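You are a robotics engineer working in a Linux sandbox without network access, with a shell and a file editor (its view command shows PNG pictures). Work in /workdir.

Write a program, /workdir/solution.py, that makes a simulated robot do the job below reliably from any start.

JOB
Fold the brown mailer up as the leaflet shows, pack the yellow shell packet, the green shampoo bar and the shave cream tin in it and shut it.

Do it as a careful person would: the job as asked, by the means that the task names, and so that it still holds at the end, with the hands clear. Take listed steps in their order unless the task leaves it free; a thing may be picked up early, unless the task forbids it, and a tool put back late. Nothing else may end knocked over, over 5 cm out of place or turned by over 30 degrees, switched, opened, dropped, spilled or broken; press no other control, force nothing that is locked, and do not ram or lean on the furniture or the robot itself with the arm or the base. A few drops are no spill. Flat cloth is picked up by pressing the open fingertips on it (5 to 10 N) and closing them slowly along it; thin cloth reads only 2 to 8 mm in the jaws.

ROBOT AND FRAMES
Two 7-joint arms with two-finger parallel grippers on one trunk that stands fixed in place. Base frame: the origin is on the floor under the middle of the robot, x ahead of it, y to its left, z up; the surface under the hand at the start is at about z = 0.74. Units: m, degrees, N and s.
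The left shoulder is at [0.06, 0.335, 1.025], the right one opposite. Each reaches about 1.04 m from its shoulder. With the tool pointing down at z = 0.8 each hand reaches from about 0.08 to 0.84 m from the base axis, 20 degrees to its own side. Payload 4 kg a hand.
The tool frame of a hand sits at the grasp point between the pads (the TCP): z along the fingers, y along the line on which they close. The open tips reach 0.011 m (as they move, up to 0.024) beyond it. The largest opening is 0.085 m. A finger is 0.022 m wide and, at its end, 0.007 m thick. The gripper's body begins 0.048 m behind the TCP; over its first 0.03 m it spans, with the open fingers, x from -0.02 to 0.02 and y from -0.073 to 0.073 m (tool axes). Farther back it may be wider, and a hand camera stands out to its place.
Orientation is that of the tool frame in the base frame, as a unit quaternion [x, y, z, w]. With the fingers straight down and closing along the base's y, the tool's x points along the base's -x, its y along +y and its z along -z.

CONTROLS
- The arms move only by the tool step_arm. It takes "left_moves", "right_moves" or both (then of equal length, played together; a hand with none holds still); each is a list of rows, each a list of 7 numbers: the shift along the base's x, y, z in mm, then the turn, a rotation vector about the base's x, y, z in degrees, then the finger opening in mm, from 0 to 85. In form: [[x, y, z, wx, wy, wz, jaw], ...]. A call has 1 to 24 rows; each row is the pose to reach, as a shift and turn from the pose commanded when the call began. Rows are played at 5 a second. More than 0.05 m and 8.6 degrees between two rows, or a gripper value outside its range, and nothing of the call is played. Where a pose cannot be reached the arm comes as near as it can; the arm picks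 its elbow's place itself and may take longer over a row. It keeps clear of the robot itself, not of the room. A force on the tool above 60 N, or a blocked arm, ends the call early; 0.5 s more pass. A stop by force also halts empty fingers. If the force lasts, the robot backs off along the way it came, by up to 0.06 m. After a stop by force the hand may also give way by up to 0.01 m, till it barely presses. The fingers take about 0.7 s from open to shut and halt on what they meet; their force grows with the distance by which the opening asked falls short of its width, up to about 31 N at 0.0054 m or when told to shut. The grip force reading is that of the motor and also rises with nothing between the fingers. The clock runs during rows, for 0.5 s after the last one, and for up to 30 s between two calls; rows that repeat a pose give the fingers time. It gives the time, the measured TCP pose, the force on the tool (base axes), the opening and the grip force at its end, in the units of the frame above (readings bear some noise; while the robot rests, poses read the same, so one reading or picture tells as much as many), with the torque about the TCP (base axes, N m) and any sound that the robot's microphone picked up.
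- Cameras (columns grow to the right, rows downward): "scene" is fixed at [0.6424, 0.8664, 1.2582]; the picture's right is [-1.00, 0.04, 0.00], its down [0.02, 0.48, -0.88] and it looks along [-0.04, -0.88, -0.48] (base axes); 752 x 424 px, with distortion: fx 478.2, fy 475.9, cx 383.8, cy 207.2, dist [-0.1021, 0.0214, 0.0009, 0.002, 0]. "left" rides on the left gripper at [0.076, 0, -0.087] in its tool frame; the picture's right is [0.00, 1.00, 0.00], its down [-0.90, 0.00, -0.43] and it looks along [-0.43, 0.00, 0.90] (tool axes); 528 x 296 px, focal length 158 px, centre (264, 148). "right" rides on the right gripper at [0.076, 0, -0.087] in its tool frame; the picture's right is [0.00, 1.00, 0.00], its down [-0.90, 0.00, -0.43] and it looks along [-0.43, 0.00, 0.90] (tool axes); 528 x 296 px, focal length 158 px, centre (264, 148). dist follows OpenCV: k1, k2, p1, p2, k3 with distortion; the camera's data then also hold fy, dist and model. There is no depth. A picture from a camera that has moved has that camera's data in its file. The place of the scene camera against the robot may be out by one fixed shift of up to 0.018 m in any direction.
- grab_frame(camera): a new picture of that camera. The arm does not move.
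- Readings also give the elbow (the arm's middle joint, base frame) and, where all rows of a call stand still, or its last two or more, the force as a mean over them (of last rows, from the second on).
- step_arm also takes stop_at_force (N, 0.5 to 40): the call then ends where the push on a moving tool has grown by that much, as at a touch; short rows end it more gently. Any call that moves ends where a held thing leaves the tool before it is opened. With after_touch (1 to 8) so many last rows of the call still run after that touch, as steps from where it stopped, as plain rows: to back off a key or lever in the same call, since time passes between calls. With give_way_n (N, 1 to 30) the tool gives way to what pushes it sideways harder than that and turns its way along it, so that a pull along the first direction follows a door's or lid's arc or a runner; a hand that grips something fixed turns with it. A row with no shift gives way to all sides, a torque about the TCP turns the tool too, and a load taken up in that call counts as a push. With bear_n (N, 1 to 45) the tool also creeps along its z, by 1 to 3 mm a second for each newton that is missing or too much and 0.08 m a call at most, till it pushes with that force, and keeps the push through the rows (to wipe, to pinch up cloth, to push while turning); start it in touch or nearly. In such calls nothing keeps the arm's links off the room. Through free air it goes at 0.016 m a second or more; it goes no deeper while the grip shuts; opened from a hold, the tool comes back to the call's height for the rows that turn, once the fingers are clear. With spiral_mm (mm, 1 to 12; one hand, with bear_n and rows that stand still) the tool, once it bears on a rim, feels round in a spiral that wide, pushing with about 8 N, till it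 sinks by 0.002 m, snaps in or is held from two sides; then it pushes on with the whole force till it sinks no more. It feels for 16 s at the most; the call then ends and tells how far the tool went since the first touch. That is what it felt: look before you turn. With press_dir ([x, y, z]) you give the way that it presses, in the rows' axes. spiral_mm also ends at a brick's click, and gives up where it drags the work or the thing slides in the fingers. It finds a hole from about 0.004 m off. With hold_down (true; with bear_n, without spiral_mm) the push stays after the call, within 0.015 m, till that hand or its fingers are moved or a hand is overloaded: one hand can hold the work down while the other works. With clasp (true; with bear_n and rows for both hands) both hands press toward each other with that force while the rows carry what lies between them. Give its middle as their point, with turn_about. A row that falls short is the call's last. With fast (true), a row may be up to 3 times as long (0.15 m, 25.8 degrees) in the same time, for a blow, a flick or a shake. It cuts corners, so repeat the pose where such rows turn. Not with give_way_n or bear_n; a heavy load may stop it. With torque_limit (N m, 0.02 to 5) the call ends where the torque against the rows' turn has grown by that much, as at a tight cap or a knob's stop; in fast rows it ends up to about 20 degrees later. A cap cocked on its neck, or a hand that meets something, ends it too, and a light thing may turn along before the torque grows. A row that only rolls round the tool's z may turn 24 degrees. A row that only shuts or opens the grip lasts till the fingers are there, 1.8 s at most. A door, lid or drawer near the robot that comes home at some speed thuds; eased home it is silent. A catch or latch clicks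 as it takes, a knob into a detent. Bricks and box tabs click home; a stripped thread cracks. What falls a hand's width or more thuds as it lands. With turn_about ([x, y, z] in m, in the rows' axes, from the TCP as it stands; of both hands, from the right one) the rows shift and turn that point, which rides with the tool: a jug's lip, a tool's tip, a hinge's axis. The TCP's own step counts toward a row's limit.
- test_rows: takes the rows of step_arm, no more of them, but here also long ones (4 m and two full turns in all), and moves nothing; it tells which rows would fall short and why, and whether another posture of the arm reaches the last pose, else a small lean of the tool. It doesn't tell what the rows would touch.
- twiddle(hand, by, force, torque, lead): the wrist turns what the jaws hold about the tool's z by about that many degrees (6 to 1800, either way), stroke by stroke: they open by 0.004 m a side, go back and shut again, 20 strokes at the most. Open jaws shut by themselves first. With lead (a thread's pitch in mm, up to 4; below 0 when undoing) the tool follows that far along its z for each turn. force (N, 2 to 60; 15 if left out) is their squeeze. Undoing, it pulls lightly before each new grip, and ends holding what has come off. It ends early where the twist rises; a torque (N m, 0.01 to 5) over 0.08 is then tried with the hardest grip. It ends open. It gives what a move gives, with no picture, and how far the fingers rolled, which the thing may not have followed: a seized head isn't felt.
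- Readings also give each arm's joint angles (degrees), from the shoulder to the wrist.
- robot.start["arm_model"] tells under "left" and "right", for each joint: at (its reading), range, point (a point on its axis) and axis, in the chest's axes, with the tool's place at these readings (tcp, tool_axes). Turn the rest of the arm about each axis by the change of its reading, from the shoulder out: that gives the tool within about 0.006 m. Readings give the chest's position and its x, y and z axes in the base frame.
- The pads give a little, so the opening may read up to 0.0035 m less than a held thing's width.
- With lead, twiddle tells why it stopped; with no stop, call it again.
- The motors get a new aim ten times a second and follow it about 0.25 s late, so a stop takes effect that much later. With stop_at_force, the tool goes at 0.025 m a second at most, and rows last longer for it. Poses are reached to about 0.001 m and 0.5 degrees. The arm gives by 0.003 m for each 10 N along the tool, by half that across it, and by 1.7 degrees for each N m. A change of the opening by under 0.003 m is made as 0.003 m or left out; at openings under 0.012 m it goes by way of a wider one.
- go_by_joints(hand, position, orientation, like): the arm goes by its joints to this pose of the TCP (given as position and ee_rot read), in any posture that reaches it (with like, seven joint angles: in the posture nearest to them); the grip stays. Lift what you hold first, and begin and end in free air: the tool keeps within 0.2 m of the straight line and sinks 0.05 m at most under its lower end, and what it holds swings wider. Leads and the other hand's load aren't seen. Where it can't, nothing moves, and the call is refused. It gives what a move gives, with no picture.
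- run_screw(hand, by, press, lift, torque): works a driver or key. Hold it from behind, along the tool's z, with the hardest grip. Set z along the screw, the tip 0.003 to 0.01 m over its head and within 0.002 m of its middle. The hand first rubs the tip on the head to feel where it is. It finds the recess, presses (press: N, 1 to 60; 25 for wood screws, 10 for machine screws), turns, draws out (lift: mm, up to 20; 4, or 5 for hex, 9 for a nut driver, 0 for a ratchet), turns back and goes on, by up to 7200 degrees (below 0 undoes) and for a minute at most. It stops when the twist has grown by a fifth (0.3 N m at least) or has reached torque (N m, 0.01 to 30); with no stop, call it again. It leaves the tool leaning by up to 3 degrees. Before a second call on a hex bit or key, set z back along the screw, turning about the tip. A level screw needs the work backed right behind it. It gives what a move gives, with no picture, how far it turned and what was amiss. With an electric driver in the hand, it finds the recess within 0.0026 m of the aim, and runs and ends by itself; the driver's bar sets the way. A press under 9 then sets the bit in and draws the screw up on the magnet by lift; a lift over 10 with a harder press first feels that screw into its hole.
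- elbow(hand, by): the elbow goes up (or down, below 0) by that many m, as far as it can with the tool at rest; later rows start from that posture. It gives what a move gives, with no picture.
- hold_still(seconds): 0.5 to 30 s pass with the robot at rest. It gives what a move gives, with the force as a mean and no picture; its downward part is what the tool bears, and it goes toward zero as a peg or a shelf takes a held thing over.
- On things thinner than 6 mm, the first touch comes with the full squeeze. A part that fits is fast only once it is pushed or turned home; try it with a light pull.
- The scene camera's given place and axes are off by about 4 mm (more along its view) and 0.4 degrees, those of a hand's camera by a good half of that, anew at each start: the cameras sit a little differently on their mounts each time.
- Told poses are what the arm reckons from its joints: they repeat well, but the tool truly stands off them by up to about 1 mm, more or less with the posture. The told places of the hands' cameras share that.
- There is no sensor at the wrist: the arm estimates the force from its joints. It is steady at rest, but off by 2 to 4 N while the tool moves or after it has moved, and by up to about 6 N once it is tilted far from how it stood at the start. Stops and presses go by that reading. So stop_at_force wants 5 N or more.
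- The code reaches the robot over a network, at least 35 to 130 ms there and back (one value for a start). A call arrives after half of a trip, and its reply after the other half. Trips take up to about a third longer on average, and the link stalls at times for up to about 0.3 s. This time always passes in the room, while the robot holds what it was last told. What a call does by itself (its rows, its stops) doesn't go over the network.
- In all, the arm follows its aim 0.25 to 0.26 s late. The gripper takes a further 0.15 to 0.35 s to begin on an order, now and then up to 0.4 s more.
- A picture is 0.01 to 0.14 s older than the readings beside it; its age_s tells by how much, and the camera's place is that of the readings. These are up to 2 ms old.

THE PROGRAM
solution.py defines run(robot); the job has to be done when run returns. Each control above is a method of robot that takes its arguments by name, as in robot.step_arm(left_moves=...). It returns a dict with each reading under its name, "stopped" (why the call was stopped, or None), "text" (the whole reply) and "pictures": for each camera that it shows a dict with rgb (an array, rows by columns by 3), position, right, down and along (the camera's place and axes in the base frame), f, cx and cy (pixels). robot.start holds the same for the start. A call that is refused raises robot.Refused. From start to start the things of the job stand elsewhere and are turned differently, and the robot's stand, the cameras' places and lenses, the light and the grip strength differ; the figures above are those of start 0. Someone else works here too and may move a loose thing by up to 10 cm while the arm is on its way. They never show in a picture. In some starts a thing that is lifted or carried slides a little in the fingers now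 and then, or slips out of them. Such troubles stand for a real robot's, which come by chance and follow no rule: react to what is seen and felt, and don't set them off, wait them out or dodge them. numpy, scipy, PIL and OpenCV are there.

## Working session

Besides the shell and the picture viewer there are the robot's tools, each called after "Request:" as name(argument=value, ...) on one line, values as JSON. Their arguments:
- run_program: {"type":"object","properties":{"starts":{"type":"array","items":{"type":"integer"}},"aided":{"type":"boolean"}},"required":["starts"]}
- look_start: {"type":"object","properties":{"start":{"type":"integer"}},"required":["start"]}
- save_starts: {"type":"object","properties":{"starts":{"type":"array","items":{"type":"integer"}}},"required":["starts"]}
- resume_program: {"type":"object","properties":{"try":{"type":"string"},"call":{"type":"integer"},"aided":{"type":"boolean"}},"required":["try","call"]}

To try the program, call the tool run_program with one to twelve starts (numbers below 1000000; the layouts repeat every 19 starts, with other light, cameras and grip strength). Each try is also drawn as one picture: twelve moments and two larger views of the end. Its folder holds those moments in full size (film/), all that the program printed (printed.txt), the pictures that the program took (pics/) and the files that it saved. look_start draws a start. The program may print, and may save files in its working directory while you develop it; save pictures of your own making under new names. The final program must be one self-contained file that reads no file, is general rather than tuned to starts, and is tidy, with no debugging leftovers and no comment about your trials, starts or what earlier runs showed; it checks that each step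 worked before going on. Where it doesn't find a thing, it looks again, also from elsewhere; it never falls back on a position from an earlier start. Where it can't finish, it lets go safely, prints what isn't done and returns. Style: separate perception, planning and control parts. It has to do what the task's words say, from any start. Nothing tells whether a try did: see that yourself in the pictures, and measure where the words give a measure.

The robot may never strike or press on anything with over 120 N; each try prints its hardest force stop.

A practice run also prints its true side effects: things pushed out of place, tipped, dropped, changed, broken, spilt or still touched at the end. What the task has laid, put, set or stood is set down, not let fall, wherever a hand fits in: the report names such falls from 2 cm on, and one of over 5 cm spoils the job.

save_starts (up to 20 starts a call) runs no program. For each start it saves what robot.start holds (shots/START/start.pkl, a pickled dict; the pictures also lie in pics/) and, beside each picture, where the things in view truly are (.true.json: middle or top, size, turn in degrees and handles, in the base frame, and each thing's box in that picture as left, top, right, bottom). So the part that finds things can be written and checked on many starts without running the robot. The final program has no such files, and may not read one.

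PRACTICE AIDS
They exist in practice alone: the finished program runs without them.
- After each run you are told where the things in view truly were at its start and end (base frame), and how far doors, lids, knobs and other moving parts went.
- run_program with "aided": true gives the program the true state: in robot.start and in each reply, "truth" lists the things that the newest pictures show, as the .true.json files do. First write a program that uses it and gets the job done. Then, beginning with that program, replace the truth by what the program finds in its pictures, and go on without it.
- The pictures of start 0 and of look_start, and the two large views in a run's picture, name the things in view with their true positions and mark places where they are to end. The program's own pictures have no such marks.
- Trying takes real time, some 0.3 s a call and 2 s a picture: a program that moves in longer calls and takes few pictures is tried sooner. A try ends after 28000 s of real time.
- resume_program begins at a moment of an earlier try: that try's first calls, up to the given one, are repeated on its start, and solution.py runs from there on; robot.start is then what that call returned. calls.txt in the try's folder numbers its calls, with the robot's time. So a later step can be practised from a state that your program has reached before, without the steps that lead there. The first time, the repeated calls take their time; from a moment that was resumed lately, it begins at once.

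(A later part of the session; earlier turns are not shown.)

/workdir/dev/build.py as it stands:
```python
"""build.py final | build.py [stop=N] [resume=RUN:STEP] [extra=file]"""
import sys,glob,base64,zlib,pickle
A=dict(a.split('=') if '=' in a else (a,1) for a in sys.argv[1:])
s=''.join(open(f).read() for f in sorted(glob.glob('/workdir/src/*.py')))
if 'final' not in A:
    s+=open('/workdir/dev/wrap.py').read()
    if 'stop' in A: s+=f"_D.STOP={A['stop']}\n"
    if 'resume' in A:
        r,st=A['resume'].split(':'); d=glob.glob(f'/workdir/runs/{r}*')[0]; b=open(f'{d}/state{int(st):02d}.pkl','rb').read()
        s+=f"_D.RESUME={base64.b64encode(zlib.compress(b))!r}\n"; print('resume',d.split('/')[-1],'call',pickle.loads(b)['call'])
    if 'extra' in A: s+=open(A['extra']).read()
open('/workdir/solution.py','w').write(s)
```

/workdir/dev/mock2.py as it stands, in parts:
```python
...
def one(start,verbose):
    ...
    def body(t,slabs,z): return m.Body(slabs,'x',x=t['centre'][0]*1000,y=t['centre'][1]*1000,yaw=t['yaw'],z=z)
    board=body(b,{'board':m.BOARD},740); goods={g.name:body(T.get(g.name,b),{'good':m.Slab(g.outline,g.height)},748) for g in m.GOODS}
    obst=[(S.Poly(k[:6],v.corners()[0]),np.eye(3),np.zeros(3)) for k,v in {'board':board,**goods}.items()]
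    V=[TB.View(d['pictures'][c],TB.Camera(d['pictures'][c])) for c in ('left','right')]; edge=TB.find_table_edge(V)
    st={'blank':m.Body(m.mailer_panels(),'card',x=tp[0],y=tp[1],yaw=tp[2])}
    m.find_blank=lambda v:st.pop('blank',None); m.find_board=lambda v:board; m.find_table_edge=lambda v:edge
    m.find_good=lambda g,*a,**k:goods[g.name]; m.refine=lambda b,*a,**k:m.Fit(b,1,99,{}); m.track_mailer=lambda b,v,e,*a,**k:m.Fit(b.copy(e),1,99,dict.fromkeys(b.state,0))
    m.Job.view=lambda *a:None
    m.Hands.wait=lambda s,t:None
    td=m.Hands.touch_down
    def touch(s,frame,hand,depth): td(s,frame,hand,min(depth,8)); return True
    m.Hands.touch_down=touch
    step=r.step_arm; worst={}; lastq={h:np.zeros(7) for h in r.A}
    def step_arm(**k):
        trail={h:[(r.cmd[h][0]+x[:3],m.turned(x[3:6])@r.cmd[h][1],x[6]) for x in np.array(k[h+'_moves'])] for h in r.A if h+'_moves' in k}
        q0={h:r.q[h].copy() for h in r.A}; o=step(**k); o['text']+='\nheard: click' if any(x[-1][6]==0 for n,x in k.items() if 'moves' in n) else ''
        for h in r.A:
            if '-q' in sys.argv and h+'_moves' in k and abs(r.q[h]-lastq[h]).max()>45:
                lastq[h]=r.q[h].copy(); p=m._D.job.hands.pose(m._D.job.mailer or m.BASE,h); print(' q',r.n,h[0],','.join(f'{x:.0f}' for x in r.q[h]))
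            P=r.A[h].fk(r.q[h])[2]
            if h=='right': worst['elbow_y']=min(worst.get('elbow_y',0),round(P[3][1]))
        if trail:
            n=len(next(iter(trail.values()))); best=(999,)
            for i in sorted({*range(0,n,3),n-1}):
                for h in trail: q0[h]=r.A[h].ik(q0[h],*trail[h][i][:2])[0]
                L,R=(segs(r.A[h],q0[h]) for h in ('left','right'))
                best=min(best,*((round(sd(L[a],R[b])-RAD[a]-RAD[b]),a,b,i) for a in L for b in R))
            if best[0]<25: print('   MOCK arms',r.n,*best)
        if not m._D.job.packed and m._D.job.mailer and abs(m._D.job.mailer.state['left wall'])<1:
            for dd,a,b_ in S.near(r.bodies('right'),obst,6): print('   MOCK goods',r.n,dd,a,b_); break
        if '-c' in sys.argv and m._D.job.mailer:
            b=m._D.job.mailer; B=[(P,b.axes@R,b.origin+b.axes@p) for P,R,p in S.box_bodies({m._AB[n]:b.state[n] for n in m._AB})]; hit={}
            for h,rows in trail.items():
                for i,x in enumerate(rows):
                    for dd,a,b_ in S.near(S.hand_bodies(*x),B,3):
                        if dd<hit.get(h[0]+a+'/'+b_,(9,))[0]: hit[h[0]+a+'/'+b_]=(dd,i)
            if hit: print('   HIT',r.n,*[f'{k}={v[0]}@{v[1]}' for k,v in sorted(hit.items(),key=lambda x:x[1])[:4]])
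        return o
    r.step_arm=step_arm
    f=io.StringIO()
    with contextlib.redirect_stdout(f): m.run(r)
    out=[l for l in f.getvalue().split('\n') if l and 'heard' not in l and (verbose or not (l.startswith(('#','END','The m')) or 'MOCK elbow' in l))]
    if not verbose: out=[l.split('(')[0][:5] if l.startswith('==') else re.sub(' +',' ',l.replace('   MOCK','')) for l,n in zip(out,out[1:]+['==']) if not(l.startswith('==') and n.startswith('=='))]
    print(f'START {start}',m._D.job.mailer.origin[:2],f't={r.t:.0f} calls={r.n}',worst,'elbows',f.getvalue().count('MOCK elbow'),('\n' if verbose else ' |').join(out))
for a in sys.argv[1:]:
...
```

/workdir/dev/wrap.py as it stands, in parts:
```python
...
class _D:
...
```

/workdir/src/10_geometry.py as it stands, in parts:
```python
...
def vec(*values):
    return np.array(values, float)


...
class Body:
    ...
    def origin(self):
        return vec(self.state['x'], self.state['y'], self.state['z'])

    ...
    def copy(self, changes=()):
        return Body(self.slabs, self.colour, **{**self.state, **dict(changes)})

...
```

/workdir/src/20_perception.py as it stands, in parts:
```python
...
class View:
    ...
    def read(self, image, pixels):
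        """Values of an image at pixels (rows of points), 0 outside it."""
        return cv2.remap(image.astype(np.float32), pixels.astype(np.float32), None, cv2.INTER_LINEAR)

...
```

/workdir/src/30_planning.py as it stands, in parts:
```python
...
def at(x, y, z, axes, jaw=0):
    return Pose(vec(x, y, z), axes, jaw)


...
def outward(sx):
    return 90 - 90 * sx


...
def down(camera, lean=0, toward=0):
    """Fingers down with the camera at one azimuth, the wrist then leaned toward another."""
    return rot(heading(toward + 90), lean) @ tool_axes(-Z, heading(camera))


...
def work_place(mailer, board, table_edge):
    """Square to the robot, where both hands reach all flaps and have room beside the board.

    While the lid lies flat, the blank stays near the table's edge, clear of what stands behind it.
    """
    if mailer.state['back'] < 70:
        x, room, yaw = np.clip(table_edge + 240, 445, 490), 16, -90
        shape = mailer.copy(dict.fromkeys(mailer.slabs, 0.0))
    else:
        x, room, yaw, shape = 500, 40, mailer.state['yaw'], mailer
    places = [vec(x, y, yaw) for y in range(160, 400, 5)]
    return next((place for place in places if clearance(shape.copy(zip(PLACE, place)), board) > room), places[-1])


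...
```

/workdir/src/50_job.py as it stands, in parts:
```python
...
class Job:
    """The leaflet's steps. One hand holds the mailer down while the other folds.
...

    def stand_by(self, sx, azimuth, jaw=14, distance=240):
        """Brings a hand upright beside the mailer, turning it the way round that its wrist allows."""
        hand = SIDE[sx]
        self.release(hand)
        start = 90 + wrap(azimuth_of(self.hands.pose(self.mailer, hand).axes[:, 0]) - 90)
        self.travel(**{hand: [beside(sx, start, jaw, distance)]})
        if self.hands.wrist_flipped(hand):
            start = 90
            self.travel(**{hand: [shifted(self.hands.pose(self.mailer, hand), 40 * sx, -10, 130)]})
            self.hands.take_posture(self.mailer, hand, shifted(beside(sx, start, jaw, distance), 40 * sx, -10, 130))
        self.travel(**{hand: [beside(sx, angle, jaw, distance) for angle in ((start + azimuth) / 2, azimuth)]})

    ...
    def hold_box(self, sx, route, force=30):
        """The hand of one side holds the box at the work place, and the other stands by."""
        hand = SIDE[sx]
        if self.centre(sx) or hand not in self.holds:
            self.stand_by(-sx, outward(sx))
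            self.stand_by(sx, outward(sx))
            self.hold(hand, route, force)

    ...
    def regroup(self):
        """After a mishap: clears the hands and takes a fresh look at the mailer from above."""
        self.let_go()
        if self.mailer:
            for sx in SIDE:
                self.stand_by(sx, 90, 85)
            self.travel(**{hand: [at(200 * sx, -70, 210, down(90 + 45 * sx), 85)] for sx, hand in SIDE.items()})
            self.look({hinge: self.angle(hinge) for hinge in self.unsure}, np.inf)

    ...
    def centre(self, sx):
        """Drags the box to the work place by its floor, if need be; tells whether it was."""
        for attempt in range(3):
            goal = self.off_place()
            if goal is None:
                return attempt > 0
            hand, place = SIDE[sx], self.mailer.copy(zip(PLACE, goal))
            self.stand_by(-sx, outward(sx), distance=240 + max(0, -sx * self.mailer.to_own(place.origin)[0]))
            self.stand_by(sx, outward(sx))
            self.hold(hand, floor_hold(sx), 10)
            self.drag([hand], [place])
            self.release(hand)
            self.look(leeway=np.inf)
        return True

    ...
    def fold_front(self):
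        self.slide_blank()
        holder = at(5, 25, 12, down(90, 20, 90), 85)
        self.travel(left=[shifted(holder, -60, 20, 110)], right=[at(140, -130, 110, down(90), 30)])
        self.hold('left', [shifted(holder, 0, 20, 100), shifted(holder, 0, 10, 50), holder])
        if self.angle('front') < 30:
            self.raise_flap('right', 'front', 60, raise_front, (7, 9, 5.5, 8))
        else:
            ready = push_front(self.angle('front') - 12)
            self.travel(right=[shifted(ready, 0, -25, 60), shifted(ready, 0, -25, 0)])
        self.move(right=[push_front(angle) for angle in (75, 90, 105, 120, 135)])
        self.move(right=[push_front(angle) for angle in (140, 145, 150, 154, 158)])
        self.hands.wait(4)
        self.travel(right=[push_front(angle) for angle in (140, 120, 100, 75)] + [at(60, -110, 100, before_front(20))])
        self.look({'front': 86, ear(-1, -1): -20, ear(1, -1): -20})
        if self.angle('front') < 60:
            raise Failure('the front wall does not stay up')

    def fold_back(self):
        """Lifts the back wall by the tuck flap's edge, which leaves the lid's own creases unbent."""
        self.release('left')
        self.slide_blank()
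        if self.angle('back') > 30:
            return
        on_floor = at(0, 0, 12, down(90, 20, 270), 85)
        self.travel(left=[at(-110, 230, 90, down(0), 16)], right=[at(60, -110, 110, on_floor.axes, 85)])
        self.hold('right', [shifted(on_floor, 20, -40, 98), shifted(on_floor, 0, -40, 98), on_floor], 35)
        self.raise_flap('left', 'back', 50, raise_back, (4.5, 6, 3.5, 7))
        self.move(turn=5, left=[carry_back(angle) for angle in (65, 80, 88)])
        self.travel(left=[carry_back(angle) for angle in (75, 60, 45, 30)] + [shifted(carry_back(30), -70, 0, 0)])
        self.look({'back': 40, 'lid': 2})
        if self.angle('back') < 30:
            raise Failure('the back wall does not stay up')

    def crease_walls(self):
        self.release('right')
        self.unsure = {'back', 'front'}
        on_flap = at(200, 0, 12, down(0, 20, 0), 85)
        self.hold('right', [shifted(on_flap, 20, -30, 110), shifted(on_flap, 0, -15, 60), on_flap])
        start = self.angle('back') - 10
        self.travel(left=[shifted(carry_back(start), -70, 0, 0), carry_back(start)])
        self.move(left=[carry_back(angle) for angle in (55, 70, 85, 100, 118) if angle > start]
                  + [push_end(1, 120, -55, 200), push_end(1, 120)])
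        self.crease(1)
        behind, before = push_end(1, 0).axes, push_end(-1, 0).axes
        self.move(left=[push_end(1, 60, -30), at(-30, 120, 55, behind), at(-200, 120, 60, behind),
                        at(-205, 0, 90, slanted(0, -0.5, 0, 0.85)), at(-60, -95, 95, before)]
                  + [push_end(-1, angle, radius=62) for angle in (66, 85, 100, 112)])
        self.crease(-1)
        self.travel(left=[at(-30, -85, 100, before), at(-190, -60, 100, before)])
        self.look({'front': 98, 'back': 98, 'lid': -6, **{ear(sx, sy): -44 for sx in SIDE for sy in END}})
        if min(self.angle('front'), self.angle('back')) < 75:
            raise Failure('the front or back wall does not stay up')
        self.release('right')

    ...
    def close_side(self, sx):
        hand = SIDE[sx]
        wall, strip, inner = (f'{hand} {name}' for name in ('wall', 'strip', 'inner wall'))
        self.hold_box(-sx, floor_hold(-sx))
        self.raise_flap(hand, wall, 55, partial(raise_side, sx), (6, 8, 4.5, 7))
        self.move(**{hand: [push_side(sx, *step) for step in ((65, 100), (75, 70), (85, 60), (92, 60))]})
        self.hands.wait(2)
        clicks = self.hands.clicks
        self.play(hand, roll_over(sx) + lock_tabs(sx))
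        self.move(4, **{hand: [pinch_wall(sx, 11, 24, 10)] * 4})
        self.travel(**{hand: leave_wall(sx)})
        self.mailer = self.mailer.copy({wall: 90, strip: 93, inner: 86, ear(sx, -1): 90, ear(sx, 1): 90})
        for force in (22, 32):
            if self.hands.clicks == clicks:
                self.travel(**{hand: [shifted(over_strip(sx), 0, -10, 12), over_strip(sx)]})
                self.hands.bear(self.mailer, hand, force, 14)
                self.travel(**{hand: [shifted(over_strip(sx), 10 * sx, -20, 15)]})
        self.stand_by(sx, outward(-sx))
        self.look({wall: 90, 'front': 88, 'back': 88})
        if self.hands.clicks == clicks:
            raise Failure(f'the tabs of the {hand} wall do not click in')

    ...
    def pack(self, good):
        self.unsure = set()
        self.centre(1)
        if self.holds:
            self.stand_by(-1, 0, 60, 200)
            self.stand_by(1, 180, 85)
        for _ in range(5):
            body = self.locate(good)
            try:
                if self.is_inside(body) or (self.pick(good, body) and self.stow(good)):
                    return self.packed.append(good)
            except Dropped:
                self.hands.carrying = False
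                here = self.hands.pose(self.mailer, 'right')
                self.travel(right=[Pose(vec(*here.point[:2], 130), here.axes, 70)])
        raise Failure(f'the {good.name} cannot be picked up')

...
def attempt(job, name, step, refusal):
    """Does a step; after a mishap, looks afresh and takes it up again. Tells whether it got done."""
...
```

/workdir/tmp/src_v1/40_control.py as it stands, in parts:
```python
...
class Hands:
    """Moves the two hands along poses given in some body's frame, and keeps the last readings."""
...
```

View /workdir/tmp/a.png

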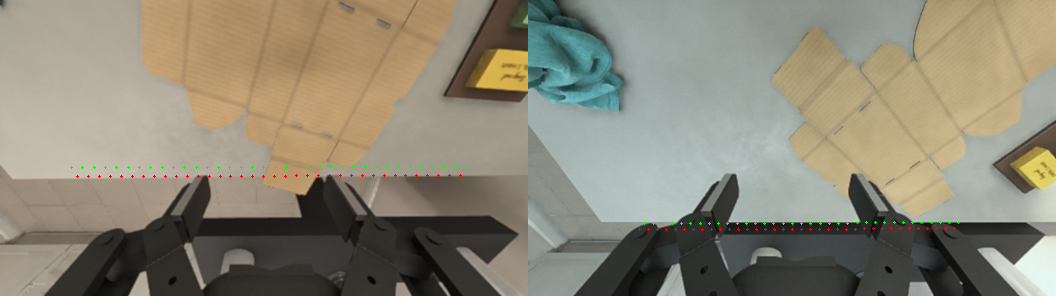

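```bash
cd /workdir; python3 - <<'E'
p='src/30_planning.py'; s=open(p).read()
a=s.index("    if mailer.state['back'] < 70:"); b=s.index("    return next((place for place in places if clearance")
s=s[:a]+'''    ys = np.arange(160, 400, 5)
    if mailer.state['back'] < 70:
        farthest = 480 - 0.6 * np.clip(ys - 230, 0, 60)
        xs = np.maximum(np.clip(table_edge + 240, 444, farthest), table_edge + 100)
        room, yaw, shape = 16, -90, mailer.copy(dict.fromkeys(mailer.slabs, 0.0))
    else:
        xs, room, yaw, shape = np.full(len(ys), 500), 40, mailer.state['yaw'], mailer
    places = [vec(x, y, yaw) for x, y in zip(xs, ys)]
'''+s[b:]
open(p,'w').write(s)
p='src/50_job.py'; s=open(p).read()
s=s.replace("right=[at(140, -130, 110, down(90), 30)])","right=[at(170, -130, 110, down(90), 30)])")
open(p,'w').write(s)
p='dev/mock2.py'; s=open(p).read()
s=s.replace("print(f'START {start}',m._D.job.mailer.origin[:2],","print(f'START {start}',getattr(m._D,'flat',''),")
s=s.replace("    m.Hands.wait=lambda s,t:None\n","    m.Hands.wait=lambda s,t:None\n    ff=m.Job.fold_front\n    def ff2(j): m._D.flat=j.mailer.origin[:2].round(); ff(j)\n    m.Job.fold_front=ff2\n")
s=s.replace("re.sub(' +',' ',l.replace('   MOCK',''))","re.sub(r' q=.*' if '-j' not in sys.argv else '@@','',re.sub(' +',' ',l.replace('   MOCK','')))")
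open(p,'w').write(s)
E
cat > dev/mockall.sh <<'E'
cd /workdir; export OMP_NUM_THREADS=1 OPENBLAS_NUM_THREADS=1
(python3 dev/mock2.py 0 2 4 6 8 10 12 14 16 18 $1 > tmp/m1.txt 2>&1 & python3 dev/mock2.py 1 3 5 7 9 11 13 15 17 $1 > tmp/m2.txt 2>&1; wait); cat tmp/m1.txt tmp/m2.txt | sed "s/{'elbow_y': /ey/; s/} elbows / e/; s/calls=[0-9]* //" | cut -c1-420
E
python3 dev/build.py; time bash dev/mockall.sh
```

```text
START 0 [491. 156.] t=521 ey-386 e7 == 2  | arms 22 18 wrist cam 4
START 2 [480. 160.] t=526 ey-383 e8 == 2  | arms 27 18 wrist cam 4
START 4 [480. 160.] t=530 ey-385 e8 == 2  | arms 27 18 wrist cam 4
START 6 [480. 160.] t=534 ey-382 e8 == 2  | arms 27 18 wrist cam 4
START 8 [480. 175.] t=553 ey-380 e8 == 2  | arms 27 18 wrist cam 4
START 10 [450. 280.] t=556 ey-378 e6 == 2  | arms 26 18 wrist cam 4 |== 3  | 43 left reach row 11 11mm 2deg |== 4  | 50 left reach row 0 11mm 2deg |== 5  | 90 left reach row 3 7mm 2deg
START 12 [480. 160.] t=522 ey-382 e8 == 2  | arms 27 18 wrist cam 4
START 14 [480. 160.] t=549 ey-381 e8 == 2  | arms 27 18 wrist cam 4
START 16 [480. 160.] t=532 ey-382 e8 == 2  | arms 28 18 wrist cam 4
START 18 [480. 175.] t=566 ey-558 e8 == 2  | arms 27 18 wrist cam 4
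START 1 [480. 160.] t=522 ey-382 e8 == 2  | arms 27 18 wrist cam 4
START 3 [444. 160.] t=552 ey-380 e11 == 2  | arms 28 18 wrist cam 4 |== 4  | 61 left reach row 17 14mm 2deg | 67 left reach row 4 4mm 1deg
START 5 [480. 160.] t=574 ey-384 e7 == 2  | arms 33 18 wrist cam 4
START 7 [480. 195.] t=562 ey-379 e5 == 2  | arms 32 18 wrist cam 4 |== 3  | 49 left reach row 11 4mm 1deg |== 4  | 56 left reach row 0 4mm 1deg
START 9 [480. 205.] t=557 ey-558 e8 == 2  | arms 27 18 wrist cam 4 |== 3  | 44 left reach row 11 6mm 1deg |== 4  | 51 left reach row 0 6mm 1deg
START 11 [480. 190.] t=556 ey-379 e7 == 2  | arms 26 18 wrist cam 4 |== 3  | 43 left reach row 11 2mm 0deg |== 4  | 50 left reach row 0 2mm 0deg | 52 left elbow [426. 488. 890.]
START 13 [480. 185.] t=554 ey-380 e8 == 2  | arms 27 18 wrist cam 4 |== 4  | 53 left elbow [426. 486. 887.]
START 15 [480. 210.] t=565 ey-383 e7 == 2  | arms 26 18 wrist cam 4 |== 3  | 43 left reach row 11 7mm 1deg |== 4  | 50 left reach row 0 7mm 1deg
START 17 [465. 255.] t=563 ey-378 e7 == 2  | arms 26 18 wrist cam 4 |== 3  | 43 left reach row 11 11mm 2deg |== 4  | 50 left reach row 1 2mm 0deg
real	2m29.670s
user	4m46.816s
sys	0m0.445s
```

```bash
cd /workdir; sed -i 's/shifted(carry_back(30), -70, 0, 0)/shifted(carry_back(30), -45, 0, 0)/; s/shifted(carry_back(start), -70, 0, 0)/shifted(carry_back(start), -45, 0, 0)/' src/50_job.py
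sed -i "s/            if h=='right': worst\['elbow_y'\]=min(worst.get('elbow_y',0),round(P\[3\]\[1\]))/&\n            if h=='right' and P[3][1]<-400: print('   MOCK ey',r.n,round(P[3][1]))/" dev/mock2.py
python3 dev/build.py; python3 dev/mock2.py 18 -v > tmp/m1.txt; grep -n -B5 -A4 "MOCK ey" tmp/m1.txt | head -30 | cut -c1-150
```

```text
266-#259 519s l:[-117 -18 104] F[0 0 0] w60 
267-#260 520s l:[-102 -18 82] F[0 0 0] w60 
268-#261 521s l:[-102 -18 74] F[0 0 0] w60 
269-#262 522s l:[-102 -18 74] F[0 0 0] w60 
270-#263 523s l:[-102 -18 74] F[0 0 0] w60 
271:   MOCK ey 264 -558
272-   MOCK elbow 265 right
273-#265 elbow right
274:   MOCK ey 266 -524
275-#266 531s r:[185 121 131] F[0 0 0] w46 
276-   MOCK elbow 267 right
277-#267 elbow right
278-#268 534s r:[125 121 116] F[0 0 0] w46 
```

```bash
cd /workdir; python3 - <<'E'
p='src/50_job.py'; s=open(p).read()
s=s.replace("def stand_by(self, sx, azimuth, jaw=14, distance=240):","def stand_by(self, sx, azimuth=90, jaw=14, distance=240):")
s=s.replace("self.stand_by(-sx, outward(sx))\n","self.stand_by(-sx)\n").replace("self.stand_by(-sx, outward(sx), distance=","self.stand_by(-sx, distance=")
s=s.replace("self.stand_by(sx, outward(-sx))","self.stand_by(sx)").replace("self.stand_by(sx, 90, 85)","self.stand_by(sx, jaw=85)")
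s=s.replace("self.stand_by(-1, 0, 60, 200)","self.stand_by(-1, jaw=85)")
open(p,'w').write(s)
E
sed -i 's/if best\[0\]<25/if best[0]<17/' dev/mock2.py
python3 dev/build.py; export OMP_NUM_THREADS=1;  (python3 dev/mock2.py 18 10 > tmp/m1.txt & python3 dev/mock2.py 12 -c > tmp/m2.txt; wait); cat tmp/m1.txt | cut -c1-400; tr '|' '\n' < tmp/m2.txt | grep -v "^ *HIT [0-9]* \(\S*\(pad\|back[+-]\)\S* *\)*$" | cut -c1-130 | head -70
```

```text
START 18 [480. 175.] t=554 calls=282 {'elbow_y': -380} elbows 8 
START 10 [450. 280.] t=540 calls=276 {'elbow_y': -380} elbows 5 == 3  | 43 left reach row 11 4mm 1deg |== 4  | 50 left reach row 0 4mm 1deg |== 5  | 88 left reach row 3 8mm 2deg
START 12 [480. 160.] t=507 calls=258 {'elbow_y': -386} elbows 7 == 2  
== 3  
== 4  
 HIT 59 lcoup-/LID=-1.4@4 ldrv-/LID=-1.0@4 
 HIT 60 lfoll-/LW=-5.6@2 ldrv-/T=-5.5@1 ldrv-/LID=-5.4@1 lfoll-/LID=-5.3@2 
 HIT 61 lcoup+/F=2.9@4 
 HIT 62 lcoup+/F=2.9@0 
 HIT 63 lcoup+/F=2.9@0 
 HIT 64 lcoup+/F=2.9@0 
 HIT 65 lpad-/F=-2.8@3 lpad+/F=-1.4@3 lcoup+/F=2.0@0 
== 5  
 HIT 72 rcoup-/LID=-5.2@4 rcoup-/T=-5.1@4 rdrv-/LID=-1.5@6 rdrv-/T=-0.8@4 
 HIT 73 rcoup+/F=-2.3@1 rcoup-/LID=-1.4@1 rdrv-/LID=-0.9@0 rvision/RW=2.0@1 
 HIT 74 rcoup+/F=-6.3@0 rcoup-/LID=-1.4@0 rdrv-/LID=-1.0@0 rpad+/base=-0.5@0 
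 HIT 75 rcoup+/F=-6.0@0 rcoup-/LID=-1.5@0 rdrv-/LID=-1.0@0 rpad+/base=-0.0@0 
 HIT 76 rcoup+/F=-6.0@0 rcoup-/LID=-1.5@0 rdrv-/LID=-1.0@0 rpad+/base=-0.0@0 
 HIT 78 lfoll+/LBE=-3.6@5 lcoup+/LBE=-1.1@5 lback+/LBE=-0.9@4 
 HIT 81 lfoll-/LFE=-2.7@6 lback-/LFE=-2.4@5 lspring-/LFE=-0.9@6 lcoup-/LFE=1.5@6 
 HIT 82 lspring+/LFE=-4.9@0 lback+/LFE=-3.7@1 lpad-/LFE=-3.4@0 lpad+/LFE=-3.1@1 
== 6  
 HIT 100 rfoll-/RBE=-4.8@5 rback-/RBE=-3.7@4 rcoup-/RBE=0.8@5 rspring-/RBE=1.0@5 
 HIT 101 rback+/RBE=-3.7@1 rpad+/RBE=-3.4@0 rspring+/RBE=-1.9@0 rback-/RBE=-1.4@0 
 HIT 106 rfoll+/RFE=-4.1@1 rspring+/RFE=-3.9@1 rback+/RFE=-2.9@0 rpad+/RFE=-0.5@0 
 HIT 107 rspring-/RFE=-5.3@0 rfoll-/RFE=-3.7@0 rback-/RFE=-3.6@1 rpad-/RFE=-3.3@0 
== 7  
 HIT 117 rpalm/RI=-8.6@3 rfoll+/RI=-6.0@0 rfoll-/RI=-6.0@0 rspring+/RI=-6.0@2 
 HIT 118 rcoup+/RI=-3.4@10 
 HIT 119 rcoup+/RI=-6.2@0 rfoll+/RI=-1.5@1 rpad+/RFE=-1.0@10 
 HIT 120 rpad+/RFE=-3.5@6 rspring+/RFE=-1.2@9 rfoll+/RFE=-0.8@9 rback+/RO=0.3@9 
 HIT 121 rspring+/RFE=-4.6@5 rfoll+/RFE=-3.2@2 rpad+/RFE=-2.5@2 rback+/RO=-1.4@1 
 HIT 122 rspring+/RFE=-4.5@0 rpad+/RFE=-2.3@0 rfoll+/RFE=-1.6@1 rback+/RO=-1.4@0 
 HIT 123 rspring+/RFE=-5.3@0 rpad+/RFE=-3.3@0 rfoll+/RFE=-2.0@0 rback+/RO=-1.4@0 
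 HIT 124 rspring+/RFE=-6.5@0 rback+/RFE=-3.3@0 rfoll+/RFE=-2.6@0 rback+/RO=-1.5@0 
 HIT 125 rcoup+/RO=-3.6@0 rcoup+/RT=-3.4@0 rcoup+/RI=-2.7@0 rfoll+/RT=-1.9@0 
== 8  
 HIT 138 rpad+/base=-0.5@0 rpad-/base=-0.5@0 rcoup-/LID=2.6@0 rdrv-/LID=2.7@0 
 HIT 139 rpad+/base=-0.0@0 rpad-/base=-0.0@0 rcoup-/LID=2.7@0 rdrv-/LID=2.8@0 
 HIT 140 rpad+/base=-0.0@0 rpad-/base=-0.0@0 rcoup-/LID=2.7@0 rdrv-/LID=2.8@0 
 HIT 148 lpalm/LI=-8.6@3 lfoll+/LI=-6.0@0 lfoll-/LI=-6.0@0 lspring+/LI=-6.0@2 
 HIT 149 lcoup-/LI=-3.4@10 
 HIT 150 lcoup-/LI=-6.2@0 lfoll-/LI=-1.5@1 lpad-/LFE=-0.4@10 
 HIT 151 lpad-/LFE=-3.5@6 lspring-/LFE=-0.6@9 lfoll-/LFE=-0.5@9 lback-/LO=0.3@9 
 HIT 152 lspring-/LFE=-4.0@5 lfoll-/LFE=-2.9@3 lpad-/LFE=-2.5@2 lback-/LO=-1.4@1 
 HIT 153 lspring-/LFE=-3.9@0 lpad-/LFE=-2.3@0 lfoll-/LFE=-2.2@1 lback-/LO=-1.4@0 
 HIT 154 lspring-/LFE=-4.6@0 lpad-/LFE=-3.3@0 lfoll-/LFE=-2.5@0 lback-/LO=-1.4@0 
 HIT 155 lspring-/LFE=-6.4@0 lback-/LFE=-3.3@0 lfoll-/LFE=-2.8@0 lback-/LO=-1.5@0 
 HIT 156 lcoup-/LO=-3.6@0 lcoup-/LT=-3.4@0 lcoup-/LI=-2.7@0 lfoll-/LT=-1.9@0 
== 9  
== 12 
 HIT 222 lback+/T=-3.7@1 lpad+/T=-2.0@0 lcoup-/LW=-1.3@23 ldrv-/LW=1.4@23 
 HIT 223 lcoup-/LW=-1.4@0 ldrv-/LW=-1.3@0 
 HIT 224 lcoup-/LW=-1.5@1 ldrv-/LW=-1.3@0 
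== 13 
 HIT 227 lspring+/LW=-6.1@13 lback-/LW=-3.6@1 lpad-/LW=-3.3@3 lpad+/LW=-1.2@13 
 HIT 228 lspring+/LW=-6.1@0 lpalm/LW=-5.4@4 lpad+/LID=-2.7@4 lpad+/LW=-2.6@4 
 HIT 229 lpalm/LW=-13.3@3 lspring+/LW=-6.5@2 lspring+/LID=-3.4@0 lpad+/LW=-2.9@0 
 HIT 230 lpalm/LW=-10.7@0 lspring+/LW=-6.1@5 lspring+/LID=-3.4@0 lpad+/LW=-2.9@0 
== 14 
 HIT 243 rspring-/RW=-6.1@13 rback+/RW=-3.6@1 rpad+/RW=-3.3@3 rpad-/RW=-1.2@13 
 HIT 244 rspring-/RW=-6.1@0 rpalm/RW=-5.4@4 rpad-/LID=-2.7@4 rpad-/RW=-2.6@4 
 HIT 245 rpalm/RW=-13.3@3 rspring-/RW=-6.5@2 rspring-/LID=-3.4@0 rpad-/RW=-2.9@0 
 HIT 246 rpalm/RW=-10.7@0 rspring-/RW=-6.1@5 rspring-/LID=-3.4@0 rpad-/RW=-2.9@0 
== 15 
 HIT 250 rspring-/T=-6.2@5 rback-/T=-1.5@1 rpad-/T=-1.4@1 rfoll-/T=-1.4@3 
 HIT 251 rcoup-/T=-6.1@3 rspring-/T=-2.5@0 rfoll-/T=-1.5@1 
```

```bash
cd /workdir
python3 dev/build.py
```

```text
(no output)
```

Request:
run_program(starts=[7,3,10,1], aided=true)

```text
start 7: the program ran to its end; ended at 451 s after 248 calls; force stops 0; side effects: none; picture: runs/043_start7/film.png
truly, at the start (base frame, m): brown mailer middle [0.562, 0.131, 0.741], turned -18.0 degrees; yellow shell packet middle [0.574, -0.14, 0.756], turned 86.0 degrees; brown mailer inside top [0.563, 0.135, 0.743], turned -18.0 degrees; green shampoo bar middle [0.654, -0.146, 0.756], turned 86.0 degrees; shave cream tin middle [0.734, -0.152, 0.756], turned 86.0 degrees; brown goods board middle [0.654, -0.146, 0.744], turned 86.0 degrees; brown mailer left outer wall middle [0.434, 0.172, 0.741], turned to -0.0 degrees (shut 90.0, open 0.0); brown mailer front wall middle [0.533, 0.041, 0.741], turned to 0.0 degrees (shut 90.0, open 0.0); brown mailer left front ear middle [0.418, 0.079, 0.741], turned to -0.0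 degrees (shut 90.0, open 0.0); brown mailer left wall top middle [0.397, 0.184, 0.741], turned to -0.0 degrees (shut 90.0, open 0.0); brown mailer right front ear middle [0.649, 0.006, 0.741], turned to -0.0 degrees (shut 90.0, open 0.0); brown mailer left inner wall middle [0.36, 0.195, 0.741], turned to -0.0 degrees (shut 90.0, open 0.0); brown mailer left back ear middle [0.474, 0.257, 0.741], turned to 0.0 degrees (shut 90.0, open 0.0); brown mailer back wall middle [0.59, 0.222, 0.741], turned to -0.0 degrees (shut 90.0, open 0.0); brown mailer left lid wing middle [0.51, 0.344, 0.741], turned to 0.0 degrees (shut 90.0, open 0.0); brown mailer right outer wall middle [0.689, 0.091, 0.741], turned to -0.0 degrees (shut 90.0, open 0.0)
truly, at the end (base frame, m): brown mailer middle [0.507, 0.203, 0.741], turned -51.0 degrees; yellow shell packet middle [0.574, -0.14, 0.756], turned 86.0 degrees; brown mailer inside top [0.51, 0.206, 0.743], turned -51.0 degrees; green shampoo bar middle [0.654, -0.146, 0.756], turned 86.0 degrees; brown mailer right inner wall middle [0.64, 0.04, 0.742], turned to 0.2 degrees (shut 90.0, open 0.0); brown mailer right wall top middle [0.616, 0.07, 0.742], turned to -0.1 degrees (shut 90.0, open 0.0); brown mailer right outer wall middle [0.592, 0.1, 0.742], turned to 0.0 degrees (shut 90.0, open 0.0); brown mailer right back ear middle [0.599, 0.151, 0.779], turned to 80.3 degrees (shut 90.0, open 0.0); brown mailer tuck flap middle [0.587, 0.269, 0.954], turned to 0.5 degrees (shut 90.0, open 0.0); brown mailer right front ear middle [0.515, 0.064, 0.773], turned to -46.4 degrees (shut 90.0, open 0.0); brown mailer right lid wing middle [0.642, 0.168, 0.868], turned to 0.0 degrees (shut 90.0, open 0.0); brown mailer left lid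 wing middle [0.499, 0.344, 0.868], turned to -0.4 degrees (shut 90.0, open 0.0); brown mailer lid middle [0.57, 0.256, 0.868], turned to -5.8 degrees (shut 90.0, open 0.0); brown goods board middle [0.654, -0.146, 0.744], turned 86.0 degrees; brown mailer left front ear middle [0.413, 0.257, 0.779], turned to 76.9 degrees (shut 90.0, open 0.0); brown mailer left back ear middle [0.473, 0.305, 0.779], turned to 79.4 degrees (shut 90.0, open 0.0)
truly, parts that move: brown mailer left outer wall turns from 90 (shut) to 0 (open) degrees: -0 at the start, -0 to 0.3 on the way, 0 at the end; brown mailer front wall turns from 90 (shut) to 0 (open) degrees: 0 at the start, -0.1 to 162.9 on the way, 82.4 at the end; brown mailer left front ear turns from 90 (shut) to 0 (open) degrees: -0 at the start, -78.8 to 145.3 on the way, 76.9 at the end; brown mailer left wall top turns from 90 (shut) to 0 (open) degrees: -0 at the start, -0 to -0 on the way, -0 at the end; brown mailer right front ear turns from 90 (shut) to 0 (open) degrees: -0 at the start, -103.8 to 0.1 on the way, -46.4 at the end; brown mailer left inner wall turns from 90 (shut) to 0 (open) degrees: -0 at the start, -0 to 0.1 on the way, 0 at the end; brown mailer left back ear turns from 90 (shut) to 0 (open) degrees: 0 at the start, -77.9 to 140.5 on the way, 79.4 at the end; brown mailer back wall turns from 90 (shut) to 0 (open) degrees: -0 at the start, -0 to 162.4 on the way, 82 at the end
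Trying to fold the left ears in: the mailer has moved.
Trying to fold the right ears in: the mailer cannot be made out.
Trying to fold the right ears in: a pose is out of reach.
Trying to fold the right ears in: a pose is out of reach.
Not done: fold the right ears in; roll the right wall over; roll the left wall over; pack the yellow shell packet; pack the green shampoo bar; pack the shave cream tin; fold the tuck flap in; fold the left wing in; fold the right wing in; shut the lid.
The hands could not be drawn clear: a pose is out of reach.

start 3: the program ran to its end; ended at 410 s after 242 calls; force stops 0; side effects: none; picture: runs/043_start3/film.png
truly, at the start (base frame, m): brown mailer middle [0.435, 0.073, 0.741], turned -133.0 degrees; yellow shell packet middle [0.391, -0.268, 0.756], turned 56.0 degrees; brown mailer inside top [0.438, 0.07, 0.743], turned -133.0 degrees; green shampoo bar middle [0.458, -0.313, 0.756], turned 56.0 degrees; shave cream tin middle [0.524, -0.358, 0.756], turned 56.0 degrees; brown goods board middle [0.458, -0.313, 0.744], turned 56.0 degrees; brown mailer right outer wall middle [0.344, -0.025, 0.741], turned to -0.0 degrees (shut 90.0, open 0.0); brown mailer right front ear middle [0.284, 0.048, 0.741], turned to -0.0 degrees (shut 90.0, open 0.0); brown mailer right wall top middle [0.317, -0.053, 0.741], turned to 0.0 degrees (shut 90.0, open 0.0); brown mailer right back ear middle [0.42, -0.079, 0.741], turned to 0.0 degrees (shut 90.0, open 0.0); brown mailer front wall middle [0.366, 0.137, 0.741], turned to 0.0 degrees (shut 90.0, open 0.0); brown mailer back wall middle [0.504, 0.009, 0.741], turned to -0.0 degrees (shut 90.0, open 0.0); brown mailer right inner wall middle [0.291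, -0.081, 0.741], turned to 0.0 degrees (shut 90.0, open 0.0); brown mailer right lid wing middle [0.495, -0.138, 0.741], turned to 0.0 degrees (shut 90.0, open 0.0); brown mailer lid middle [0.572, -0.055, 0.741], turned to -0.0 degrees (shut 90.0, open 0.0); brown mailer left outer wall middle [0.526, 0.171, 0.741], turned to -0.0 degrees (shut 90.0, open 0.0)
truly, at the end (base frame, m): brown mailer middle [0.505, 0.168, 0.741], turned -52.0 degrees; yellow shell packet middle [0.391, -0.268, 0.756], turned 56.0 degrees; brown mailer inside top [0.508, 0.17, 0.743], turned -52.0 degrees; green shampoo bar middle [0.458, -0.313, 0.756], turned 56.0 degrees; shave cream tin middle [0.524, -0.358, 0.756], turned 56.0 degrees; brown mailer right inner wall middle [0.636, 0.003, 0.742], turned to 0.2 degrees (shut 90.0, open 0.0); brown mailer right wall top middle [0.612, 0.032, 0.742], turned to -0.1 degrees (shut 90.0, open 0.0); brown mailer right outer wall middle [0.588, 0.063, 0.742], turned to 0.0 degrees (shut 90.0, open 0.0); brown mailer right back ear middle [0.596, 0.114, 0.779], turned to 80.0 degrees (shut 90.0, open 0.0); brown mailer tuck flap middle [0.585, 0.232, 0.955], turned to 0.5 degrees (shut 90.0, open 0.0); brown mailer right lid wing middle [0.64, 0.13, 0.868], turned to -0.0 degrees (shut 90.0, open 0.0); brown mailer right front ear middle [0.509, 0.028, 0.773], turned to -50.3 degrees (shut 90.0, open 0.0); brown mailer left lid wing middle [0.499, 0.308, 0.868], turned to -0.4 degrees (shut 90.0, open 0.0); brown mailer lid middle [0.569, 0.219, 0.868], turned to -5.0 degrees (shut 90.0, open 0.0); brown mailer left front ear middle [0.413, 0.223, 0.779], turned to 77.4 degrees (shut 90.0, open 0.0); brown mailer left back ear middle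 [0.473, 0.269, 0.779], turned to 79.9 degrees (shut 90.0, open 0.0)
truly, parts that move: brown mailer right outer wall turns from 90 (shut) to 0 (open) degrees: -0 at the start, -0 to 0.8 on the way, 0 at the end; brown mailer right front ear turns from 90 (shut) to 0 (open) degrees: -0 at the start, -95.1 to -0 on the way, -50.3 at the end; brown mailer right wall top turns from 90 (shut) to 0 (open) degrees: 0 at the start, -0.3 to 0.3 on the way, -0.1 at the end; brown mailer right back ear turns from 90 (shut) to 0 (open) degrees: 0 at the start, -75.7 to 140 on the way, 80 at the end; brown mailer front wall turns from 90 (shut) to 0 (open) degrees: 0 at the start, 0 to 163.3 on the way, 82.9 at the end; brown mailer back wall turns from 90 (shut) to 0 (open) degrees: -0 at the start, -0 to 161.7 on the way, 81.7 at the end; brown mailer right inner wall turns from 90 (shut) to 0 (open) degrees: 0 at the start, 0 to 0.4 on the way, 0.2 at the end; brown mailer right lid wing turns from 90 (shut) to 0 (open) degrees: 0 at the start, 0 to 0 on the way, -0 at the end
Trying to fold the right ears in: the mailer cannot be made out.
Trying to fold the right ears in: a pose is out of reach.
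Trying to fold the right ears in: a pose is out of reach.
Not done: fold the right ears in; roll the right wall over; roll the left wall over; pack the yellow shell packet; pack the green shampoo bar; pack the shave cream tin; fold the tuck flap in; fold the left wing in; fold the right wing in; shut the lid.
The hands could not be drawn clear: a pose is out of reach.

start 10: the program ran to its end; ended at 123 s after 76 calls; force stops 0; side effects: kit box is still touched; kit box left dust is still touched; picture: runs/043_start10/film.png
truly, at the start (base frame, m): brown mailer middle [0.444, 0.263, 0.741], turned -93.0 degrees; yellow shell packet middle [0.555, -0.192, 0.756], turned -152.0 degrees; brown mailer inside top [0.448, 0.262, 0.743], turned -93.0 degrees; green shampoo bar middle [0.517, -0.121, 0.756], turned -152.0 degrees; shave cream tin middle [0.479, -0.051, 0.756], turned -152.0 degrees; brown mailer back wall middle [0.538, 0.258, 0.741], turned to -0.0 degrees (shut 90.0, open 0.0); brown mailer left outer wall middle [0.45, 0.396, 0.741], turned to -0.0 degrees (shut 90.0, open 0.0); brown mailer front wall middle [0.349, 0.267, 0.741], turned to 0.0 degrees (shut 90.0, open 0.0); brown mailer left back ear middle [0.543, 0.379, 0.741], turned to 0.0 degrees (shut 90.0, open 0.0); brown goods board middle [0.517, -0.121, 0.744], turned -152.0 degrees; brown mailer left front ear middle [0.357, 0.389, 0.741], turned to -0.0 degrees (shut 90.0, open 0.0); brown mailer left wall top middle [0.452, 0.435, 0.741], turned to 0.0 degrees (shut 90.0, open 0.0); brown mailer right outer wall middle [0.437, 0.129, 0.741], turned to -0.0 degrees (shut 90.0, open 0.0); brown mailer left inner wall middle [0.454, 0.473, 0.741],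 turned to 0.0 degrees (shut 90.0, open 0.0); brown mailer right back ear middle [0.53, 0.137, 0.741], turned to 0.0 degrees (shut 90.0, open 0.0); brown mailer right inner wall middle [0.433, 0.052, 0.741], turned to 0.0 degrees (shut 90.0, open 0.0)
truly, at the end (base frame, m): brown mailer middle [0.453, 0.285, 0.741], turned -93.0 degrees; yellow shell packet middle [0.555, -0.192, 0.756], turned -152.0 degrees; brown mailer inside top [0.457, 0.285, 0.743], turned -93.0 degrees; green shampoo bar middle [0.517, -0.121, 0.756], turned -152.0 degrees; shave cream tin middle [0.479, -0.051, 0.756], turned -152.0 degrees; brown mailer front wall middle [0.391, 0.288, 0.777], turned to 86.2 degrees (shut 90.0, open 0.0); brown mailer left lid wing middle [0.623, 0.391, 0.814], turned to 0.7 degrees (shut 90.0, open 0.0); brown mailer back wall middle [0.541, 0.281, 0.761], turned to 34.1 degrees (shut 90.0, open 0.0); brown mailer tuck flap middle [0.691, 0.274, 0.865], turned to 0.7 degrees (shut 90.0, open 0.0); brown mailer lid middle [0.618, 0.278, 0.814], turned to 0.6 degrees (shut 90.0, open 0.0); brown mailer left outer wall middle [0.459, 0.419, 0.742], turned to 0.0 degrees (shut 90.0, open 0.0); brown mailer right outer wall middle [0.447, 0.151, 0.742], turned to 0.4 degrees (shut 90.0, open 0.0); brown mailer left front ear middle [0.389, 0.408, 0.775], turned to -18.6 degrees (shut 90.0, open 0.0); brown mailer right front ear middle [0.378, 0.169, 0.775], turned to -18.6 degrees (shut 90.0, open 0.0); brown mailer left back ear middle [0.546, 0.402, 0.761], turned to 0.0 degrees (shut 90.0, open 0.0); brown mailer right back ear middle [0.534, 0.16, 0.761], turned to 0.1 degrees (shut 90.0, open 0.0)
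truly, parts that move: brown mailer back wall turns from 90 (shut) to 0 (open) degrees: -0 at the start, -0 to 81.3 on the way, 34.1 at the end; brown mailer left outer wall turns from 90 (shut) to 0 (open) degrees: -0 at the start, -0 to -0 on the way, 0 at the end; brown mailer front wall turns from 90 (shut) to 0 (open) degrees: 0 at the start, 0 to 150.5 on the way, 86.2 at the end; brown mailer left back ear turns from 90 (shut) to 0 (open) degrees: 0 at the start, 0 to 0 on the way, 0 at the end; brown mailer left front ear turns from 90 (shut) to 0 (open) degrees: -0 at the start, -41.5 to -0 on the way, -18.6 at the end; brown mailer left wall top turns from 90 (shut) to 0 (open) degrees: 0 at the start, 0 to 0.1 on the way, 0.1 at the end; brown mailer right outer wall turns from 90 (shut) to 0 (open) degrees: -0 at the start, -0 to 0.5 on the way, 0.4 at the end; brown mailer left inner wall turns from 90 (shut) to 0 (open) degrees: 0 at the start, 0 to 0 on the way, 0 at the end
Trying to fold the back wall up: a pose is out of reach.
Trying to fold the back wall up: a pose is out of reach.
Trying to fold the back wall up: a pose is out of reach.
Not done: fold the back wall up; crease both walls; fold the left ears in; fold the right ears in; roll the right wall over; roll the left wall over; pack the yellow shell packet; pack the green shampoo bar; pack the shave cream tin; fold the tuck flap in; fold the left wing in; fold the right wing in; shut the lid.
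The hands could not be drawn clear: a pose is out of reach.

start 1: the program ran to its end; ended at 338 s after 169 calls; force stops 0; side effects: none; picture: runs/043_start1/film.png
truly, at the start (base frame, m): brown mailer middle [0.418, 0.198, 0.741], turned -70.0 degrees; yellow shell packet middle [0.439, -0.275, 0.756], turned 100.0 degrees; brown mailer inside top [0.422, 0.2, 0.743], turned -70.0 degrees; green shampoo bar middle [0.518, -0.262, 0.756], turned 100.0 degrees; shave cream tin middle [0.597, -0.248, 0.756], turned 100.0 degrees; brown goods board middle [0.518, -0.262, 0.744], turned 100.0 degrees; brown mailer front wall middle [0.33, 0.165, 0.741], turned to 0.0 degrees (shut 90.0, open 0.0); brown mailer back wall middle [0.507, 0.231, 0.741], turned to -0.0 degrees (shut 90.0, open 0.0); brown mailer right outer wall middle [0.465, 0.073, 0.741], turned to -0.0 degrees (shut 90.0, open 0.0); brown mailer right front ear middle [0.373, 0.052, 0.741], turned to -0.0 degrees (shut 90.0, open 0.0); brown mailer right back ear middle [0.548, 0.117, 0.741], turned to 0.0 degrees (shut 90.0, open 0.0); brown mailer right wall top middle [0.478, 0.036, 0.741], turned to 0.0 degrees (shut 90.0, open 0.0); brown mailer left outer wall middle [0.372, 0.324, 0.741], turned to -0.0 degrees (shut 90.0, open 0.0); brown mailer right inner wall middle [0.492, 0.0, 0.741], turned to 0.0 degrees (shut 90.0, open 0.0); brown mailer left front ear middle [0.289, 0.28, 0.741], turned to -0.0 degrees (shut 90.0, open 0.0); brown mailer left back ear middle [0.463, 0.344, 0.741], turned to 0.0 degrees (shut 90.0, open 0.0)
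truly, at the end (base frame, m): brown mailer middle [0.461, 0.149, 0.742], turned -86.0 degrees; yellow shell packet middle [0.439, -0.275, 0.756], turned 100.0 degrees; brown mailer inside top [0.465, 0.149, 0.743], turned -86.0 degrees; brown mailer right inner wall middle [0.476, -0.061, 0.742], turned to 0.1 degrees (shut 90.0, open 0.0); brown mailer right lid wing middle [0.514, 0.039, 0.869], turned to 0.0 degrees (shut 90.0, open 0.0); brown mailer right wall top middle [0.473, -0.023, 0.742], turned to -0.1 degrees (shut 90.0, open 0.0); brown mailer right outer wall middle [0.47, 0.015, 0.742], turned to 0.0 degrees (shut 90.0, open 0.0); brown mailer right front ear middle [0.393, 0.025, 0.772], turned to -21.6 degrees (shut 90.0, open 0.0); brown mailer right back ear middle [0.541, 0.041, 0.778], turned to -45.3 degrees (shut 90.0, open 0.0); brown mailer left front ear middle [0.376, 0.263, 0.772], turned to -21.5 degrees (shut 90.0, open 0.0); brown mailer left lid wing middle [0.498, 0.265, 0.869], turned to 0.0 degrees (shut 90.0, open 0.0); brown mailer tuck flap middle [0.502, 0.152, 0.958], turned to 0.5 degrees (shut 90.0, open 0.0); brown mailer front wall middle [0.394, 0.144, 0.776], turned to 75.8 degrees (shut 90.0, open 0.0); brown mailer lid middle [0.506, 0.152, 0.869], turned to -6.7 degrees (shut 90.0, open 0.0); brown goods board middle [0.518, -0.262, 0.744], turned 100.0 degrees; brown mailer left outer wall middle [0.452, 0.283, 0.742], turned to 0.0 degrees (shut 90.0, open 0.0)
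truly, parts that move: brown mailer front wall turns from 90 (shut) to 0 (open) degrees: 0 at the start, 0 to 151.7 on the way, 75.8 at the end; brown mailer back wall turns from 90 (shut) to 0 (open) degrees: -0 at the start, -0 to 162.6 on the way, 99.7 at the end; brown mailer right outer wall turns from 90 (shut) to 0 (open) degrees: -0 at the start, -0 to 1.4 on the way, 0 at the end; brown mailer right front ear turns from 90 (shut) to 0 (open) degrees: -0 at the start, -46.2 to -0 on the way, -21.6 at the end; brown mailer right back ear turns from 90 (shut) to 0 (open) degrees: 0 at the start, -78.8 to 0 on the way, -45.3 at the end; brown mailer right wall top turns from 90 (shut) to 0 (open) degrees: 0 at the start, -0.3 to 0 on the way, -0.1 at the end; brown mailer left outer wall turns from 90 (shut) to 0 (open) degrees: -0 at the start, -0 to -0 on the way, 0 at the end; brown mailer right inner wall turns from 90 (shut) to 0 (open) degrees: 0 at the start, 0 to 0.3 on the way, 0.1 at the end
Trying to fold the back wall up: of a bug.
Trying to fold the back wall up: of a bug.
Trying to crease both walls: a pose is out of reach.
Trying to crease both walls: a pose is out of reach.
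Trying to crease both walls: a pose is out of reach.
Not done: crease both walls; fold the left ears in; fold the right ears in; roll the right wall over; roll the left wall over; pack the yellow shell packet; pack the green shampoo bar; pack the shave cream tin; fold the tuck flap in; fold the left wing in; fold the right wing in; shut the lid.
```

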